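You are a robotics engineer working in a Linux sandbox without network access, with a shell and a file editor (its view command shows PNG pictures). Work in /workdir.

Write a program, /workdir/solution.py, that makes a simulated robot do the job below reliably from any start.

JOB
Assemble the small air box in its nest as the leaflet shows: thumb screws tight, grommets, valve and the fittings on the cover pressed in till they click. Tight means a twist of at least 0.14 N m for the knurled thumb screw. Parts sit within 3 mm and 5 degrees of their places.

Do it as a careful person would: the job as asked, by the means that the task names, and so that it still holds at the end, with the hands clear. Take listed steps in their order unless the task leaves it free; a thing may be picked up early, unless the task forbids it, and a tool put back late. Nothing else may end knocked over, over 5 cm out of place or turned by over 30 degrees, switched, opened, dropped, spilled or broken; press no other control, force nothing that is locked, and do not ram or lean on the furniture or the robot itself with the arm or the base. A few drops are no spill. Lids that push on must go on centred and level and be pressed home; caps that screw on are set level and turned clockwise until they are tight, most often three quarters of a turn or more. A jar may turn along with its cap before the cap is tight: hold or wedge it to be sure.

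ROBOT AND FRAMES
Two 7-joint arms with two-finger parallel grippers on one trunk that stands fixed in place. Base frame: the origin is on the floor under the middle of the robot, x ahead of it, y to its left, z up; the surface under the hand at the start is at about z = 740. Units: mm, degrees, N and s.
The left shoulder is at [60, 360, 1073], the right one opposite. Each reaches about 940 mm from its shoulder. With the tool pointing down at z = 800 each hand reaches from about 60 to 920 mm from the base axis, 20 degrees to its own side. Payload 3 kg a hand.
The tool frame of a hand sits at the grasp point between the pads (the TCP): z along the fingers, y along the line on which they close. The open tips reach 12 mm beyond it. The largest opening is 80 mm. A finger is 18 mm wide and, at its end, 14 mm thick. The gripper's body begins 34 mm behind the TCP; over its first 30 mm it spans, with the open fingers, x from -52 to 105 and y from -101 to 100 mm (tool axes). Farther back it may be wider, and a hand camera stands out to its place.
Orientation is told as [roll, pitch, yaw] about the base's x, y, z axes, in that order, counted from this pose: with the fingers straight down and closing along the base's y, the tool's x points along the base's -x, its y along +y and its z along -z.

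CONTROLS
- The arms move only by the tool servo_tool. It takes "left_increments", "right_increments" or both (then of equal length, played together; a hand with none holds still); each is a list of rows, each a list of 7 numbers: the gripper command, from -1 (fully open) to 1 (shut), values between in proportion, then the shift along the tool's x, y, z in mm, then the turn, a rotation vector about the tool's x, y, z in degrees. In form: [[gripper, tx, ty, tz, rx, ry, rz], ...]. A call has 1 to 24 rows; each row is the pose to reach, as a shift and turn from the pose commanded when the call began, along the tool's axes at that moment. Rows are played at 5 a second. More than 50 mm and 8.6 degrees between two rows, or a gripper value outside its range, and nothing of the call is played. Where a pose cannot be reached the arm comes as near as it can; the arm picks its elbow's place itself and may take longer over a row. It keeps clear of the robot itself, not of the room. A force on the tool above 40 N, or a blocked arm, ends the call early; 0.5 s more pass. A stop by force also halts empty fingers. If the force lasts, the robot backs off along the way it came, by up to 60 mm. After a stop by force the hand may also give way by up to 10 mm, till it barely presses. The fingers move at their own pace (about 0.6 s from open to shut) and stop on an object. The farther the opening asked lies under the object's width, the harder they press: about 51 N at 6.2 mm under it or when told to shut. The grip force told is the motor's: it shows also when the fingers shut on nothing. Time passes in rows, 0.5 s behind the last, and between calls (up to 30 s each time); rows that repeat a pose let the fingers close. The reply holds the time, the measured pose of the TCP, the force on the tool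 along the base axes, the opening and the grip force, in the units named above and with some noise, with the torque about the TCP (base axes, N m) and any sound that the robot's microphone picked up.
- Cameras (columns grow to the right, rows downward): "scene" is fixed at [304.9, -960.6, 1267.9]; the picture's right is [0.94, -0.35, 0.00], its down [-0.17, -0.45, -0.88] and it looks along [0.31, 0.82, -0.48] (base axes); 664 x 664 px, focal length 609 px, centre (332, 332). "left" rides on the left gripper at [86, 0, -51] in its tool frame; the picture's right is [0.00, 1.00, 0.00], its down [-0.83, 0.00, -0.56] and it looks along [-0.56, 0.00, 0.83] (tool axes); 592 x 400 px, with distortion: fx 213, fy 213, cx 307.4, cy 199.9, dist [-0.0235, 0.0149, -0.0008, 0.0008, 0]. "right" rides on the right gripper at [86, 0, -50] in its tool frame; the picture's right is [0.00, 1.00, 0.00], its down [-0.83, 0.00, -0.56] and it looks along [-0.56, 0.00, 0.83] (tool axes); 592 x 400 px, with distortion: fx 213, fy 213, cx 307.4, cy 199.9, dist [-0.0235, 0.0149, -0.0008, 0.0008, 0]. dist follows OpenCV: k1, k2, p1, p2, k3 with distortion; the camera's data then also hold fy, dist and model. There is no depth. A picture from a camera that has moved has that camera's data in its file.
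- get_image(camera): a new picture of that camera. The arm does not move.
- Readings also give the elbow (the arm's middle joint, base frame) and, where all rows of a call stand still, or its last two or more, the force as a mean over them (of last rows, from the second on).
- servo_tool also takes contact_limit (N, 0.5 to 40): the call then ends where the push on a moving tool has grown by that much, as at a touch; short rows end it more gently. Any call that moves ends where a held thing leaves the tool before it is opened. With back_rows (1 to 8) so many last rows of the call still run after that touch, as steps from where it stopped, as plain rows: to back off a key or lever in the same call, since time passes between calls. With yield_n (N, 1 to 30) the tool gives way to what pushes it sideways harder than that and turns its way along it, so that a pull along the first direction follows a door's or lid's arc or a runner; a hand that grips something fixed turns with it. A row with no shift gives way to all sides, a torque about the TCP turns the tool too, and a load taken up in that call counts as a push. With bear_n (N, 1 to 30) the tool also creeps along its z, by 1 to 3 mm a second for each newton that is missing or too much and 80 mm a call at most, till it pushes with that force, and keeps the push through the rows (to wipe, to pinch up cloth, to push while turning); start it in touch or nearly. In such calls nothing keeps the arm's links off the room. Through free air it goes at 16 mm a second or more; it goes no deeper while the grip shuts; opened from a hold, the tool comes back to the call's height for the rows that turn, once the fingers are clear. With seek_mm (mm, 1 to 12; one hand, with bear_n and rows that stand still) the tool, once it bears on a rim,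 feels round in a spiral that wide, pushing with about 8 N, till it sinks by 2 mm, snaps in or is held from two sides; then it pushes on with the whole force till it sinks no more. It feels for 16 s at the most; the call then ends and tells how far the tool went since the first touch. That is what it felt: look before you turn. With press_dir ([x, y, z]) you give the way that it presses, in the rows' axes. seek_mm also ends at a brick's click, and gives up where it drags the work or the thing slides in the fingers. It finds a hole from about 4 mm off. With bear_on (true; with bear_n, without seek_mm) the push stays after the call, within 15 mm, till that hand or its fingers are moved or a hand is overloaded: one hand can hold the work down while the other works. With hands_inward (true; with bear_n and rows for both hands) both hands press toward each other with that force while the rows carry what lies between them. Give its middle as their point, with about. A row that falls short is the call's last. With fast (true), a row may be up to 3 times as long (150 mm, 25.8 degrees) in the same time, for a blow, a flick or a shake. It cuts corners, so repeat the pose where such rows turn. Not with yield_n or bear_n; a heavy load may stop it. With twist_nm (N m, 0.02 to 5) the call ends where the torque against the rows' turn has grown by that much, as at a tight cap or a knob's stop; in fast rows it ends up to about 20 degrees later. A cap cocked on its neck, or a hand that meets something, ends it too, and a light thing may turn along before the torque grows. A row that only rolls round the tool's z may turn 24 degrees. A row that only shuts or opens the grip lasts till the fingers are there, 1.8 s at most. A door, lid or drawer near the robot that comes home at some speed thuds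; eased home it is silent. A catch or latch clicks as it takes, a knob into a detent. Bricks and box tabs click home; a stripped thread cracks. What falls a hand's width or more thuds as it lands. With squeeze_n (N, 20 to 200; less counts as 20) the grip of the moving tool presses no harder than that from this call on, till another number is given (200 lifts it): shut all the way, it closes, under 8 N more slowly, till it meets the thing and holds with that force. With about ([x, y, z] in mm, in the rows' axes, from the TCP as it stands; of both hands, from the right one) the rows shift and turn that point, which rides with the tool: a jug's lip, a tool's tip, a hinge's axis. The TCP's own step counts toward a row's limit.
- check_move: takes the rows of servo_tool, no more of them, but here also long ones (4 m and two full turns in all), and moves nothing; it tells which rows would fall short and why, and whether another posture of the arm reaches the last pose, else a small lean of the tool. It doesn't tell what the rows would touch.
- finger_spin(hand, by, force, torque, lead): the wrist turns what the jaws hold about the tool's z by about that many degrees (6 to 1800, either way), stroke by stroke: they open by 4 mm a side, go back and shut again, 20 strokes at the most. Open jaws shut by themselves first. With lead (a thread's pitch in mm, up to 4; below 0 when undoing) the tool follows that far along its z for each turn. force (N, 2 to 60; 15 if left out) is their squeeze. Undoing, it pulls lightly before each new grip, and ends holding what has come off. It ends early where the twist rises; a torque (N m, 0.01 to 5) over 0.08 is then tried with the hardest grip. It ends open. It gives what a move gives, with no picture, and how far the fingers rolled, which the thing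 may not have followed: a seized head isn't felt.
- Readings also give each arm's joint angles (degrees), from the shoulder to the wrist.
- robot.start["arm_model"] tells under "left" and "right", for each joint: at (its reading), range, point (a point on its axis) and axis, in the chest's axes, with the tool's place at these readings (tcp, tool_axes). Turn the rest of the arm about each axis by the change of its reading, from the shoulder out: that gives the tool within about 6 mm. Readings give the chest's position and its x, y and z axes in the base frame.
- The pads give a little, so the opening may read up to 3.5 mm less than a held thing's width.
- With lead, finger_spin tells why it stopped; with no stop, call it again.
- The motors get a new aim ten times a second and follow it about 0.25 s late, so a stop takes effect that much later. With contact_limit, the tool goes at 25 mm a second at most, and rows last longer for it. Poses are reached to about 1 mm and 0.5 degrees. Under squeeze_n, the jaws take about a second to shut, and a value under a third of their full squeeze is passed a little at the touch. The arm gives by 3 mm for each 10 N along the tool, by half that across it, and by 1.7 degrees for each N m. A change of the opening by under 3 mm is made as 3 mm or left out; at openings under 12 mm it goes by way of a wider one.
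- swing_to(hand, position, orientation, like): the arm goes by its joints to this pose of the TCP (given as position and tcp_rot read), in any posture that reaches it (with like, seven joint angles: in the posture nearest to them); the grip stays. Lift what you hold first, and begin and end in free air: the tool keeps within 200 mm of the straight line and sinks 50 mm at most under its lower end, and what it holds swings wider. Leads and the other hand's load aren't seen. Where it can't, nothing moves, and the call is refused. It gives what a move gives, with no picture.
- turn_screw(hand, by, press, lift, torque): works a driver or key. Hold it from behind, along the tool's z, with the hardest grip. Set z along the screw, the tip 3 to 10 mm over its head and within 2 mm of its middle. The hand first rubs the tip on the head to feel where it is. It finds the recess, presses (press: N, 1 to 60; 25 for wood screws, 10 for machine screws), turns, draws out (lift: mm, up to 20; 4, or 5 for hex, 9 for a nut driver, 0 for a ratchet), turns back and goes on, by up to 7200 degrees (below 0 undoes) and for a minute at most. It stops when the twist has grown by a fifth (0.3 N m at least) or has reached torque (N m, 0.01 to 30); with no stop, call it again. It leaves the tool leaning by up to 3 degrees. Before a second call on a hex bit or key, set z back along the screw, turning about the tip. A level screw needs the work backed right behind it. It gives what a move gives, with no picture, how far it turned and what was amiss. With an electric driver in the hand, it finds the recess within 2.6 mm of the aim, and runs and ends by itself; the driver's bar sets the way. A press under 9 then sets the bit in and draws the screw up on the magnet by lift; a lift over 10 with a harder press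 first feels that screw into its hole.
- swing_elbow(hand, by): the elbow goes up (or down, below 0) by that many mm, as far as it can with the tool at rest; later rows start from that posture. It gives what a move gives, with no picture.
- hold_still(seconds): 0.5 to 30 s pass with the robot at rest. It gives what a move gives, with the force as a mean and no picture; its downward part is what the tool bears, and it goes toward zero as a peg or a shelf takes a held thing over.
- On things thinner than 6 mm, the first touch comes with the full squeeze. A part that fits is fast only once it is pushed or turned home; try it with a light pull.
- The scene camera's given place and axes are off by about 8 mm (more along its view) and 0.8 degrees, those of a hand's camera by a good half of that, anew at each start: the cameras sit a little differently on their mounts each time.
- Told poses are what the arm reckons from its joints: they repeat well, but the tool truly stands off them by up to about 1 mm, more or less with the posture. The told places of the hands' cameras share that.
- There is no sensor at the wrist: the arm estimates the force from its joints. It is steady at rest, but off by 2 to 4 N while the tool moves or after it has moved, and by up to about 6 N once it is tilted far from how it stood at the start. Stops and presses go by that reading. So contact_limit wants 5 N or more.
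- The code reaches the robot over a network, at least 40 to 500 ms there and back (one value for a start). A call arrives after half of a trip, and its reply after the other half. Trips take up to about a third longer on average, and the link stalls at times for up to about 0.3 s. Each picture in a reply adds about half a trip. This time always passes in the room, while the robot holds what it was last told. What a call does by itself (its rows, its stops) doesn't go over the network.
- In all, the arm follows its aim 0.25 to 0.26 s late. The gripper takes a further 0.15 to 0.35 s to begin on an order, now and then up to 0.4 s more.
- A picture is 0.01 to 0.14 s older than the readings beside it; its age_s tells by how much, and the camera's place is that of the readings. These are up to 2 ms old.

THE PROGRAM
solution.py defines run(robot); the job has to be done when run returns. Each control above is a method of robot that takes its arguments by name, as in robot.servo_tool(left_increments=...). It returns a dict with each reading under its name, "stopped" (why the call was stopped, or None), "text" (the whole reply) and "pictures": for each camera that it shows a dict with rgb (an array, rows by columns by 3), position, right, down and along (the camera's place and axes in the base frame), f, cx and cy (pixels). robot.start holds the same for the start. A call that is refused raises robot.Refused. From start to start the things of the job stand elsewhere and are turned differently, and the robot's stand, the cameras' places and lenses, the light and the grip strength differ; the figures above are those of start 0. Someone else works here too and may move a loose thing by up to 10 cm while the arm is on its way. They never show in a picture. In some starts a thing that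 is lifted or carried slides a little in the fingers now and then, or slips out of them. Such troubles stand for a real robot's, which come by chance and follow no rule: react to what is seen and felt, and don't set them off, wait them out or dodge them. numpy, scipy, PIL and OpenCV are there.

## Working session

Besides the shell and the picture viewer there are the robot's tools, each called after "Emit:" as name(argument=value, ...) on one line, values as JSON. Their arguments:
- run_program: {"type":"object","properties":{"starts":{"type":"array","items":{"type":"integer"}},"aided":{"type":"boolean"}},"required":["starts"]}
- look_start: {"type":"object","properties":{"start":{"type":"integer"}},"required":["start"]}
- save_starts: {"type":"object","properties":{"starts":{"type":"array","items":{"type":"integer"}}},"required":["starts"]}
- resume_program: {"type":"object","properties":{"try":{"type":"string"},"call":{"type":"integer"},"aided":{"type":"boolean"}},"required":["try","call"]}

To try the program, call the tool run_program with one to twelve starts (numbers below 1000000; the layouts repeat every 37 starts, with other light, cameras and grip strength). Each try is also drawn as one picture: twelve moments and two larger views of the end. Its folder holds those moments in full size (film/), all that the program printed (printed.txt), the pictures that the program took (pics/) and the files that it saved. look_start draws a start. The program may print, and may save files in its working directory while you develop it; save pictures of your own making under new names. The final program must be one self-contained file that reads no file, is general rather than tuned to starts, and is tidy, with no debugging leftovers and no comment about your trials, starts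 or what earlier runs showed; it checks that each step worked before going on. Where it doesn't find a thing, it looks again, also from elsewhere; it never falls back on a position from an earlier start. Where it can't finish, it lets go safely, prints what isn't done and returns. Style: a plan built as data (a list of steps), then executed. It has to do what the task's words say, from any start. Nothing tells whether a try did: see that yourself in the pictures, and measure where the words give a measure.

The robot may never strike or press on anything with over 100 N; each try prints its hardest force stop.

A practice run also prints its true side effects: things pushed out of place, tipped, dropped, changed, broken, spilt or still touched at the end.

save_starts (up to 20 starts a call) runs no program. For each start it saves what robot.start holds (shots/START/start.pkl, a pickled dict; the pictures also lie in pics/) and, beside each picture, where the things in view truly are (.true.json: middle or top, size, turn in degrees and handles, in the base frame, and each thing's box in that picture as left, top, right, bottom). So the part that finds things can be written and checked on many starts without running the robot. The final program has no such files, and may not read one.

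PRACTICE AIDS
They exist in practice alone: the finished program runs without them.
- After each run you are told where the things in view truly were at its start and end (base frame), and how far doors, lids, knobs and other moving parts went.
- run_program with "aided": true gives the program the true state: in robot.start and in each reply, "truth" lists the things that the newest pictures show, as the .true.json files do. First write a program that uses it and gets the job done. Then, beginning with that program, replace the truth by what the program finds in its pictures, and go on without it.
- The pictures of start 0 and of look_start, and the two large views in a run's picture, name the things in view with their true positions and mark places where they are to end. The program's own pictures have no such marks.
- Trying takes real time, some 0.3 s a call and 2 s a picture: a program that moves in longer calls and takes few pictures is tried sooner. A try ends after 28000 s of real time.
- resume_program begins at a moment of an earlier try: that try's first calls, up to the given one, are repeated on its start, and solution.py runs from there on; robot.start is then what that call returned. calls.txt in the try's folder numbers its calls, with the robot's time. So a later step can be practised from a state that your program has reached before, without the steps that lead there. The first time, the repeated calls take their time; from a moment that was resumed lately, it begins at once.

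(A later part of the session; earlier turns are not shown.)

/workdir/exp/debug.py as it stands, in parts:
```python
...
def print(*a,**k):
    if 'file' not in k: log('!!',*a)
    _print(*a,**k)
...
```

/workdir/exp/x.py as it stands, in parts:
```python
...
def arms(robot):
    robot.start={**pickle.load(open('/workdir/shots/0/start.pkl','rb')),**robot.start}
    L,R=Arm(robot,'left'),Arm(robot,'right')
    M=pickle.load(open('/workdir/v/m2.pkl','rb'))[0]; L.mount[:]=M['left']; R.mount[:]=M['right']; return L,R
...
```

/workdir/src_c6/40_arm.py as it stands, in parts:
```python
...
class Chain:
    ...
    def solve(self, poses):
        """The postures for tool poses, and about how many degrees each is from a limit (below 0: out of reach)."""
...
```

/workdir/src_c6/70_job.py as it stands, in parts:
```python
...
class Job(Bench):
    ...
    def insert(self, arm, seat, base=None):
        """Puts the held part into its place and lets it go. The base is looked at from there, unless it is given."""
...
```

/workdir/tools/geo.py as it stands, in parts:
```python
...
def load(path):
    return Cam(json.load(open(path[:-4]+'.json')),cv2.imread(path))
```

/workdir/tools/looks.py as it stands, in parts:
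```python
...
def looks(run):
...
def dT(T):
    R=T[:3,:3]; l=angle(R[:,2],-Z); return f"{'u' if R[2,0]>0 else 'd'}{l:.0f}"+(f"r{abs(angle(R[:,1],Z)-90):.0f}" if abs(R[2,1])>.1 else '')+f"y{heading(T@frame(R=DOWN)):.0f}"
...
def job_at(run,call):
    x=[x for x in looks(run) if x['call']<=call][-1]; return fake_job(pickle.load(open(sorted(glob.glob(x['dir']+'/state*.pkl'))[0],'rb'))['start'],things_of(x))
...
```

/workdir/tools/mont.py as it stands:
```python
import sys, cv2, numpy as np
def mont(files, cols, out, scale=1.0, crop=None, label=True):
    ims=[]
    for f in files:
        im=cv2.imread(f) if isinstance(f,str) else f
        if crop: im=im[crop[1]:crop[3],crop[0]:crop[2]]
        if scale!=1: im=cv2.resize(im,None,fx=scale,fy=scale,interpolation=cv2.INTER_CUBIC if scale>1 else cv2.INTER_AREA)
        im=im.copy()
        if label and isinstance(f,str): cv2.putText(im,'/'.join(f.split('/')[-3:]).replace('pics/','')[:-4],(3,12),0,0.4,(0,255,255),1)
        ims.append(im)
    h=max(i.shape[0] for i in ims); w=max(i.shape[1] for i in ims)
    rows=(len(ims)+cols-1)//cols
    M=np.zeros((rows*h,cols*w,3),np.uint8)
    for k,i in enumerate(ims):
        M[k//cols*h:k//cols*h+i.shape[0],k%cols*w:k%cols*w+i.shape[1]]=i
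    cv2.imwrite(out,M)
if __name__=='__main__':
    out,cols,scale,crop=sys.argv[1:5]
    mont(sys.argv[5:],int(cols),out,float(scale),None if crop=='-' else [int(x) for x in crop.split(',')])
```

```bash
cd /workdir && cat tools/dev.py; python3 -c "
import pickle
s=pickle.load(open('shots/0/start.pkl','rb'))
for side in ('left','right'):
    m=s['arm_model'][side]; print(side,m['range'],m['axis'][0],m['at'])
"; grep -h -B6 -A3 'joint 1' runs/027_start16/log.txt | head -60
```

```text
import sys,pickle,glob,time,re; sys.path.insert(0,'/workdir/tools')
from mont import mont
for _f in sorted(glob.glob('/workdir/src/[1-8]*.py')): exec(compile(open(_f).read(),_f,'exec'))
np.set_printoptions(precision=2,suppress=True,linewidth=170)
def load_views(path,mounts=None):
    mounts=mounts or {'left':Rig(),'right':Rig()}; out=[]
    for d in pickle.load(open(path,'rb')):
        v=View(d,mounts[d['side']],frame(d['p'],d['Rt']),d['w']); v.tag=d['tag']; v.side=d['side']; v.raw=d; out.append(v)
    return out,mounts
def overlay(view,things,others=(),focus=None,size=300,pad=1.35,gain=1.0,s=None):
    t=focus or things[0]; uv=view.project(t.skin); uv=uv.clip([0,0],view.rgb.shape[1::-1]); c=(uv.min(0)+uv.max(0))/2; h=max(np.ptp(uv,axis=0).max()/2*pad,12)
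    if s: c=np.array(view.rgb.shape[1::-1])/2; k=s; sz=(int(2*c[0]*s),int(2*c[1]*s))
    else: k=size/2/h; sz=(size,size)
    M=np.array([[k,0,sz[0]/2-k*c[0]],[0,k,sz[1]/2-k*c[1]]])
    im=cv2.warpAffine((255*(view.rgb[...,::-1]/255.)**(1/gain)).astype('u1'),M,sz,flags=cv2.INTER_CUBIC)
    for t in things:
        i,w=seen_edges(t,view,[o for o in list(others)+list(things) if o is not t])
        for p in view.project(place(t.pose,t.shape.points[i]))@M[:,:2].T+M[:,2]:
            cv2.circle(im,tuple(np.round(p*8).astype(int)),7,(255,0,255) if t.kind in('elbow',) else (0,255,0),-1,cv2.LINE_AA,3)
    return im
def near_views(t,views,k=8,dmax=260):
    l=[(np.linalg.norm(v.eye-t.middle),n) for n,v in enumerate(views) if v.shows(t.skin[::7]).mean()>(0.8 if t.shape.radius<45 else 0.4)]
    return [views[n] for d,n in sorted(l)[:k] if d<dmax]
class D:
    def __init__(s,d): s.__dict__.update(d)
def refine(models,reaches=(4,3,3,2,2,1.5,1.5),mounts=(),pr=1.0,quiet=False):
    """models: list of (make,P,fixed,step,[(thing,views,stiff,others)]). Optimises dimensions, poses and (optionally) mounts."""
    from scipy.spatial import cKDTree
    for reach in reaches:
        prior=[]; blocks=[]
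        for make,P,fixed,step,inst in models:
            keys=[k for k in P if k not in fixed]
            raw=lambda P:np.vstack([p.edges(step) for p in make(D(P)) if p.drawn])
            sh=Shape(make(D(P)),step); r0=raw(P); idx=cKDTree(r0[:,:12]).query(np.c_[sh.points,sh.tangents,sh.face1,sh.face2])[1]; dP=[]
            for k in keys:
                for e in (1e-5,-1e-5):
                    r=raw({**P,k:P[k]+e})
                    if len(r)==len(r0): break
                dP.append((r[idx,:3]-r0[idx,:3])/e if len(r)==len(r0) else 0*sh.points)
            dP=np.stack(dP,-1) if keys else np.zeros((len(idx),3,0))
            k0=len(prior); prior+=[pr]*len(keys); ii=[]
            for t,vs,s,o in inst: t.shape=sh; ii.append(len(prior)); prior+=list(s)
            blocks.append((keys,dP,k0,ii))
        m0=len(prior); prior+=([.5]*3+[20.]*3)*len(mounts); prior=np.array(prior); rows=[]
        for (make,P,fixed,step,inst),(keys,dP,k0,ii) in zip(models,blocks):
            for (t,vs,_,oth),n in zip(inst,ii):
                for v in vs:
                    i,w=seen_edges(t,v,oth)
                    if len(i)<6: continue
                    pts,sl,off,st=match_edges(t,v,i,reach); J=np.zeros((len(i),len(prior)),'f4'); J[:,n:n+6]=motion_rows(pts,sl,t.middle)
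                    J[:,k0:k0+len(keys)]=np.einsum('ni,nik->nk',sl@t.pose[:3,:3],dP[i])
                    for j,m in enumerate(mounts):
                        if v.mount is m: J[:,m0+6*j:m0+6*j+6]=-motion_rows(place(inverse(v.pose),pts),sl@v.pose[:3,:3],0)
                    rows.append((J,off,w*st))
        J,off,w=map(np.concatenate,zip(*rows)); x=robust_solve(J,off,w,max(.7*reach,1),prior)
        for (make,P,fixed,step,inst),(keys,dP,k0,ii) in zip(models,blocks):
            for (t,_,_,_),n in zip(inst,ii): t.pose=nudged(t.pose,x[n:n+6],t.middle)
            for k,d in zip(keys,x[k0:]): P[k]+=d
        for j,m in enumerate(mounts): m[:]=m@nudged(np.eye(4),x[m0+6*j:m0+6*j+6],np.zeros(3))
    for make,P,fixed,step,inst in models:
        sh=Shape(make(D(P)),step)
        for t,vs,s,o in inst: t.shape=sh; t.score=fit(t,vs,o,(1.5,),s).score
        if quiet: continue
        print(inst[0][0].kind,' '.join(f'{k}={v:.1f}' for k,v in P.items()))
        for t,_,_,_ in inst: print('   ',t.pose[:3,3],'mid',t.middle,'yaw %.1f tilt %.1f score %.2f'%(heading(t.pose),tilt(t.pose),t.score))
    for m in mounts: print('mount',m[:3,3],rotvec(m[:3,:3]))
    print('median off %.2f'%np.median(abs(off[w>0.3])))
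def mk(kind,make,P,pose,step=1.5): return Thing(kind,Shape(make(D(P)),step),pose)
def survey_path(s):
    return sorted(p[:-9]+'views.pkl' for p in glob.glob(f'/workdir/runs/*_start{s}/start.pkl'))[0]
def truth_of(V):
    out=[]
    for v in V:
        t=v.raw.get('truth') or []; t=t['things'] if isinstance(t,dict) else t
        for x in t:
            if not any(o['name']==x['name'] and np.linalg.norm(np.subtract(o['centre'],x['centre']))<4 for o in out): out.append(x)
    return out
def mosaic(V,z=740,s=0.6,box=(250,1080,-720,720)):
    xs=np.arange(box[1],box[0],-1/s); ys=np.arange(box[3],box[2],-1/s); P=np.stack([*np.meshgrid(xs,ys,indexing='ij'),np.full((len(xs),len(ys)),z)],-1)
    im=np.zeros(P.shape,'u1'); best=np.full(P.shape[:2],1e9)
    for v in V:
        uv=v.project(P).astype('f4'); d=np.where((cv2.remap(v.free,uv,None,0)>0)&((P-v.eye)@v.pose[:3,2]>20),np.linalg.norm(P-v.eye,axis=-1),1e9); m=d<best; best[m]=d[m]; im[m]=cv2.remap(v.rgb,uv,None,1)[m][:,::-1]
    return im
def survey(s):
    M,W=pickle.load(open(f'/workdir/v/large{s}.pkl','rb')); V,M=load_views(survey_path(s),{k:rig_of(m) for k,m in M.items()})
    return V,M,[Thing(k,SHAPES[k],T,1) for k,T in W]

def rig_of(m):
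    r=Rig()
    if isinstance(m,tuple): r.mount,r.offset=m
    else: r.mount=m
    return r
left [[-164.0, 164.0], [-99.0, 99.0], [-164.0, 164.0], [6.0, 174.0], [-164.0, 164.0], [-33.0, 179.0], [-209.0, 119.0]] [0.0, 0.0, -1.0] [10.4, -4.32, 5.49, 120.99, 0.44, 63.24, 15.68]
right [[-164.0, 164.0], [-99.0, 99.0], [-164.0, 164.0], [6.0, 174.0], [-164.0, 164.0], [-33.0, 179.0], [-209.0, 119.0]] [0.0, 0.0, 1.0] [2.33, -5.09, 0.09, 131.52, 0.01, 53.56, 2.43]
[292 468s]   measured elbow[ 794.5 -147.1  758.3] t0 s0.34 local [244.8 186.6  18.3] moved 2.6 0 (was s0.40)
[292 468s]   stock(8 views): cap[ 775.1 -352.7  751.5] t1 s0.52 | missing ['bush', 'screw']
[308 490s]   measured cover[ 524.4 -154.4  767. ] t0 s0.51 local [252.4 -83.5  27. ] moved 2.3 0 (was s0.53)
[308 490s]   measured screw[740.1 -55.7 747.7] t87 s0.40 local [153.4 132.1   7.7] moved 7.9 10 (was s0.44)
[308 490s]   measured sensor[ 784.7 -101.   754.6] t0 s0.28 local [198.6 176.8  14.6] moved 1.2 0 (was s0.46)
[308 490s]   stock(8 views): | missing ['bush', 'screw', 'sensor']
[313 506s]       right hand out of reach, approached as far as the arm can row 8 (row 8: joint 1 at its end (1 is at the shoulder); short by 6.0 mm and 2.0 degrees)
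[313 508s] !! fit_part: the right arm stopped: right hand out of reach, approached as far as the arm can
[314 510s]   search bush [ 675.4 -284.8  752.5]
[330 532s]   measured elbow[ 799.4 -145.7  758.2] t0 s0.21 local [243.4 191.5  18.2] moved 7.0 0 (was s0.40)
[330 532s]   measured cap[ 779.3 -351.3  753.1] t0 s0.36 local [449.  171.7  13.1] moved 4.7 1 (was s0.52)
[330 532s]   stock(8 views): | missing ['bush', 'screw', 'elbow', 'sensor']
[346 561s]   measured cover[ 524.5 -154.2  766.7] t0 s0.51 local [252.2 -83.3  26.7] moved 2.7 0 (was s0.53)
[346 561s]   measured screw[739.9 -55.7 747.6] t86 s0.40 local [153.4 131.9   7.6] moved 7.8 10 (was s0.44)
[346 561s]   stock(8 views): sensor[602.5 -29.  763.5] t34 s0.31 | missing ['bush', 'screw', 'elbow']
[351 577s]       right hand out of reach, approached as far as the arm can row 8 (row 8: joint 1 at its end (1 is at the shoulder); short by 8.0 mm and 3.0 degrees)
[351 579s] !! fit_part: the right arm stopped: right hand out of reach, approached as far as the arm can
[352 580s]   search bush [ 675.4 -284.8  752.5]
[369 605s]   measured cap[ 778.9 -349.8  753.1] t0 s0.30 local [447.5 171.3  13.1] moved 5.1 1 (was s0.52)
[369 605s]   stock(8 views): cap[ 777.4 -351.2  751.2] t1 s0.44 | missing ['bush', 'screw', 'elbow']
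[385 632s]   measured cover[ 524.7 -154.4  766.7] t0 s0.51 local [252.4 -83.1  26.7] moved 2.6 0 (was s0.53)
[385 632s]   measured screw[732.1 -57.8 750.6] t90 s0.30 local [155.5 124.1  10.6] moved 2.7 4 (was s0.44)
[385 632s]   measured sensor[602.1 -28.7 763.8] t28 s0.32 local [126.6  -5.9  23.8] moved 0.6 6 (was s0.31)
[385 632s]   stock(8 views): screw[741.4 -58.2 749.6] t90 s0.31 | missing ['bush', 'screw', 'elbow']
[392 645s]       right hand out of reach, approached as far as the arm can row 9 (row 9: joint 1 at its end (1 is at the shoulder); short by 5.0 mm and 2.0 degrees)
[392 648s] !! fit_part: the right arm stopped: right hand out of reach, approached as far as the arm can
[393 649s]   search bush [ 675.4 -284.8  752.5]
[410 674s]   measured cap[ 778.6 -347.6  753.1] t0 s0.30 local [445.3 171.   13.1] moved 4.2 1 (was s0.44)
[410 674s]   stock(8 views): | missing ['bush', 'screw', 'elbow']
[426 700s]   measured cover[ 524.5 -154.3  766.7] t0 s0.52 local [252.3 -83.3  26.7] moved 2.6 0 (was s0.53)
[426 700s]   measured sensor[602.7 -28.5 763.7] t28 s0.32 local [126.4  -5.3  23.7] moved 0.6 7 (was s0.31)
[426 700s]   measured screw[741.8 -58.  749.4] t90 s0.30 local [155.7 133.9   9.4] moved 0.5 0 (was s0.31)
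[426 700s]   stock(8 views): elbow[ 794.  -146.5  758.4] t0 s0.32 | missing ['bush', 'screw']
[433 714s]       right hand out of reach, approached as far as the arm can row 9 (row 9: joint 1 at its end (1 is at the shoulder); short by 4.0 mm and 2.0 degrees)
[433 717s] !! fit_part: the right arm stopped: right hand out of reach, approached as far as the arm can
[434 718s]   search bush [ 675.4 -284.8  752.5]
[450 740s]   measured cap[ 778.9 -350.8  753.1] t0 s0.34 local [448.5 171.3  13.1] moved 2.5 1 (was s0.44)
[450 740s]   measured elbow[ 799.5 -145.5  758.9] t0 s0.20 local [243.2 191.6  18.9] moved 5.6 0 (was s0.32)
[450 740s]   stock(8 views): | missing ['bush', 'screw', 'elbow']
[466 769s]   measured cover[ 524.6 -154.2  766.9] t0 s0.51 local [252.2 -83.2  26.9] moved 2.5 0 (was s0.53)
[466 769s]   measured sensor[602.5 -28.8 763.5] t32 s0.30 local [126.7  -5.5  23.5] moved 0.3 2 (was s0.31)
[466 769s]   measured screw[740.8 -57.5 749.1] t90 s0.31 local [155.2 132.8   9.1] moved 1.1 2 (was s0.31)
[466 769s]   stock(8 views): | missing ['bush', 'screw', 'elbow']
[473 782s]       right hand out of reach, approached as far as the arm can row 9 (row 9: joint 1 at its end (1 is at the shoulder); short by 5.0 mm and 2.0 degrees)
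[473 786s] !! fit_part: the right arm stopped: right hand out of reach, approached as far as the arm can
[474 787s]   search bush [ 675.4 -284.8  752.5]
[491 812s]   measured cap[ 778.6 -346.4  753.1] t0 s0.37 local [444.1 171.   13.1] moved 5.3 1 (was s0.44)
[491 812s]   stock(8 views): | missing ['bush', 'screw', 'elbow']
[507 838s]   measured cover[ 524.7 -154.4  766.8] t0 s0.51 local [252.4 -83.2  26.8] moved 2.5 0 (was s0.53)
[507 838s]   measured sensor[602.6 -28.5 763.4] t28 s0.30 local [126.4  -5.4  23.4] moved 0.5 6 (was s0.31)
[507 838s]   measured screw[741.1 -57.6 748.9] t90 s0.31 local [155.4 133.1   8.9] moved 1.0 1 (was s0.31)
[507 838s]   stock(8 views): elbow[ 793.9 -146.4  758.6] t0 s0.30 | missing ['bush', 'screw']
[514 851s]       right hand out of reach, approached as far as the arm can row 9 (row 9: joint 1 at its end (1 is at the shoulder); short by 4.0 mm and 2.0 degrees)
[514 854s] !! fit_part: the right arm stopped: right hand out of reach, approached as far as the arm can
[515 855s]   search bush [ 675.4 -284.8  752.5]
[531 877s]   measured cap[ 778.5 -347.7  753.1] t0 s0.31 local [445.4 170.9  13.1] moved 4.1 1 (was s0.44)
[531 877s]   measured elbow[ 791.6 -146.7  759.1] t0 s0.19 local [244.3 183.8  19.1] moved 2.3 0 (was s0.30)
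[531 877s]   stock(8 views): | missing ['bush', 'screw', 'elbow']
[547 904s]   measured cover[ 524.6 -154.3  766.8] t0 s0.50 local [252.3 -83.2  26.8] moved 2.6 0 (was s0.53)
[547 904s]   measured sensor[602.6 -28.8 763.4] t34 s0.25 local [126.7  -5.4  23.4] moved 0.2 2 (was s0.31)
```

```bash
cd /workdir && export OMP_NUM_THREADS=1 OPENBLAS_NUM_THREADS=1; cat > /tmp/a.py <<'E'
import sys; sys.path.insert(0,'/workdir/tools')
from looks import *
L=looks('027_start16'); j=job_at('027_start16',313)
for x in L:
    if 300<=x['call']<=318:
        a=j.arms[x['side']=='right']; p,r=a.chain.solve(x['tool'][None]); print(x['call'],x['side'],x['tool'][:3,3],dT(x['tool']),p[0],r[0])
E
python3 /tmp/a.py; sed -n 305,316p runs/027_start16/calls.txt | cut -c1-400
```

```text
300 right [ 643.6 -125.5  856.3] u10y-90 [20.66 51.74 16.24 35.49 97.56] 18.440378387983344
302 right [ 642.7 -300.5  855.4] u10y-90 [ 4.36 54.28 16.83 36.36 80.6 ] 34.49412002189946
304 right [ 631.2 -188.4  863.7] d25y60 [ 17.3   57.8   52.75  21.13 -90.78] 15.269138986287071
306 right [ 642.6 -279.3  861.9] d25y90 [   3.34   53.16   39.04   42.24 -116.89] 37.90379041558519
308 right [ 751.8 -179.8  869.7] d25y150 [  10.27   24.11   15.71   85.54 -143.89] 10.433377289025486
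310 right [ 719.8 -427.6  864.2] d8y180 [  -5.65   40.7    -1.07   57.56 -184.92] 21.083067642136143
312 right [ 668.  -427.2  861.4] d25y-180 [  -5.63   38.71   -2.3    75.91 -184.74] 21.25969070273362
316 right [ 769.8 -398.8  867.7] d25y120 [  -8.14   29.05   19.78   77.73 -135.36] 19.554386167601194
318 right [ 669.9 -402.   862. ] d25y90 [  -9.24   48.98   32.89   50.59 -122.55] 46.93193752985433
305 487.8 s servo_tool
306 487.9 s get_image
307 490.5 s servo_tool
308 490.6 s get_image
309 504.7 s servo_tool
310 504.8 s get_image
311 506.2 s servo_tool
312 506.2 s get_image
313 508.5 s servo_tool
314 509.8 s servo_tool
315 511.7 s servo_tool
316 511.8 s get_image
```

```bash
cd /workdir && for s in 0 1 3 9 31; do echo "== $s"; grep -A1 '^\[[0-9]* [0-9]*s\]   measured' runs/027_start$s/log.txt | grep -B1 '   way' | grep measured | sed -E 's/.*measured ([a-z]+)\[.*\] (t[0-9]+) s([0-9.]+) local.*/\1:\2:\3/' | tr '\n' ' '; echo; done; grep -h 'seat ok' runs/027_start{0,1,3,9,31}/log.txt | tr -s ' ' | tr '\n' ';'; python3 -c "
import json;d=json.load(open('shots/0/pics/000_scene.true.json'));print(json.dumps(d)[:900])"
```

```text
== 0
grommet:t0:0.62 grommet:t0:0.60 grommet:t30:0.55 grommet:t86:0.54 bush:t0:0.76 bush:t0:0.70 bush:t0:0.71 bush:t80:0.58 bush:t80:0.66 baffle:t0:0.51 valve:t0:0.66 grid:t0:0.50 filter:t1:0.61 filter:t0:0.71 filter:t0:0.71 cover:t0:0.61 screw:t0:0.60 
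== 1
grommet:t0:0.60 grommet:t0:0.64 grommet:t0:0.64 bush:t0:0.73 bush:t0:0.65 bush:t0:0.66 baffle:t0:0.76 valve:t90:0.51 valve:t0:0.69 grid:t0:0.50 filter:t0:0.71 cover:t0:0.62 cover:t0:0.57 screw:t0:0.54 screw:t5:0.60 screw:t75:0.54 screw:t75:0.50 screw:t75:0.48 bung:t98:0.34 bung:t86:0.52 elbow:t90:0.58 elbow:t90:0.50 elbow:t90:0.55 elbow:t90:0.50 elbow:t90:0.61 elbow:t90:0.50 elbow:t90:0.59 elbow:t92:0.59 elbow:t90:0.57 elbow:t90:0.48 elbow:t90:0.60 elbow:t90:0.52 elbow:t90:0.61 elbow:t90:0.57 elbow:t90:0.61 elbow:t90:0.56 elbow:t90:0.59 elbow:t90:0.56 elbow:t92:0.65 elbow:t92:0.58 elbow:t90:0.59 elbow:t90:0.53 elbow:t90:0.61 elbow:t90:0.53 elbow:t90:0.60 elbow:t90:0.54 elbow:t90:0.62 elbow:t90:0.57 elbow:t90:0.59 elbow:t90:0.51 elbow:t90:0.56 elbow:t92:0.61 elbow:t90:0.59 elbow:t90:0.55 elbow:t90:0.60 elbow:t90:0.56 elbow:t90:0.60 elbow:t90:0.57 elbow:t93:0.61 elbow:t90:0.53 elbow:t90:0.61 elbow:t90:0.54 elbow:t90:0.55 elbow:t90:0.56 elbow:t90:0.58 elbow:t90:0.56 elbow:t90:0.60 elbow:t90:0.57 
== 3
grommet:t1:0.68 grommet:t2:0.67 grommet:t4:0.59 bush:t0:0.65 bush:t0:0.65 bush:t7:0.61 baffle:t0:0.77 valve:t0:0.62 grid:t0:0.49 grid:t0:0.50 grid:t0:0.50 grid:t0:0.50 grid:t0:0.49 grid:t0:0.50 grid:t0:0.50 grid:t0:0.49 
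== 9
grommet:t0:0.59 grommet:t2:0.61 grommet:t0:0.44 grommet:t0:0.55 grommet:t0:0.57 bush:t0:0.63 bush:t0:0.58 bush:t80:0.47 bush:t80:0.60 baffle:t90:0.35 baffle:t90:0.37 baffle:t90:0.37 baffle:t90:0.42 baffle:t90:0.37 baffle:t94:0.41 baffle:t90:0.37 
== 31
grommet:t0:0.58 grommet:t180:0.37 grommet:t180:0.55 grommet:t63:0.56 grommet:t0:0.57 grommet:t0:0.62 grommet:t180:0.53 grommet:t145:0.38 grommet:t180:0.56 grommet:t180:0.54 grommet:t155:0.32 
[447 794s] seat ok [ 0.4 -1. -0.2] tilt 0.8 yaw 179.9;[513 919s] seat ok [-0.8 -0.3 -0. ] tilt 0.4 yaw -0.4;[584 1053s] seat ok [ 0.3 -0.6 0.4] tilt 0.1 yaw -179.6;[618 1110s] seat ok [-1.2 0.2 0.2] tilt 0.1 yaw 0.3;[325 526s] seat ok [-0.2 0.3 0.1] tilt 0.5 yaw 0.1;[420 693s] seat ok [-0.1 -0.1 0.3] tilt 0.4 yaw -0.1;[455 757s] seat ok [0.9 1.2 0.5] tilt 0.1 yaw -180.0;[524 869s] seat ok [-1.1 -0.6 0.4] tilt 0.0 yaw -0.0;[351 569s] seat ok [-0.1 0.6 0.2] tilt 0.3 yaw 0.3;{"time_s": 0.0, "things": [{"name": "water baffle", "centre": [625.0, -568.0, 751.0], "size": [12.0, 112.0, 22.0], "yaw": -74.0, "tilt": 0, "foot_top_z": [740.0, 762.0], "box": [450, 509, 521, 569]}, {"name": "support grid", "centre": [715.0, 354.0, 744.0], "size": [171.0, 111.0, 9.0], "yaw": -97.0, "tilt": 0, "foot_top_z": [740.0, 749.0], "box": [277, 241, 335, 273]}, {"name": "small filter element", "centre": [417.0, 272.0, 758.0], "size": [186.0, 126.0, 36.0], "yaw": -96.0, "tilt": 0, "foot_top_z": [740.0, 776.0], "box": [154, 261, 217, 308]}, {"name": "small air box cover", "centre": [539.0, -384.0, 769.0], "size": [196.0, 172.0, 58.0], "yaw": 116.0, "tilt": 0, "foot_top_z": [740.0, 798.0], "box": [266, 403, 440, 526]}, {"name": "brass bush", "centre": [491.0, -80.0, 752.0], "size": [14.0, 14.0, 25.0], "yaw": 118.0, "tilt": 0, "foot_top_z": [740.0, 765.0], "box":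 [255, 346, 263, 361]
```

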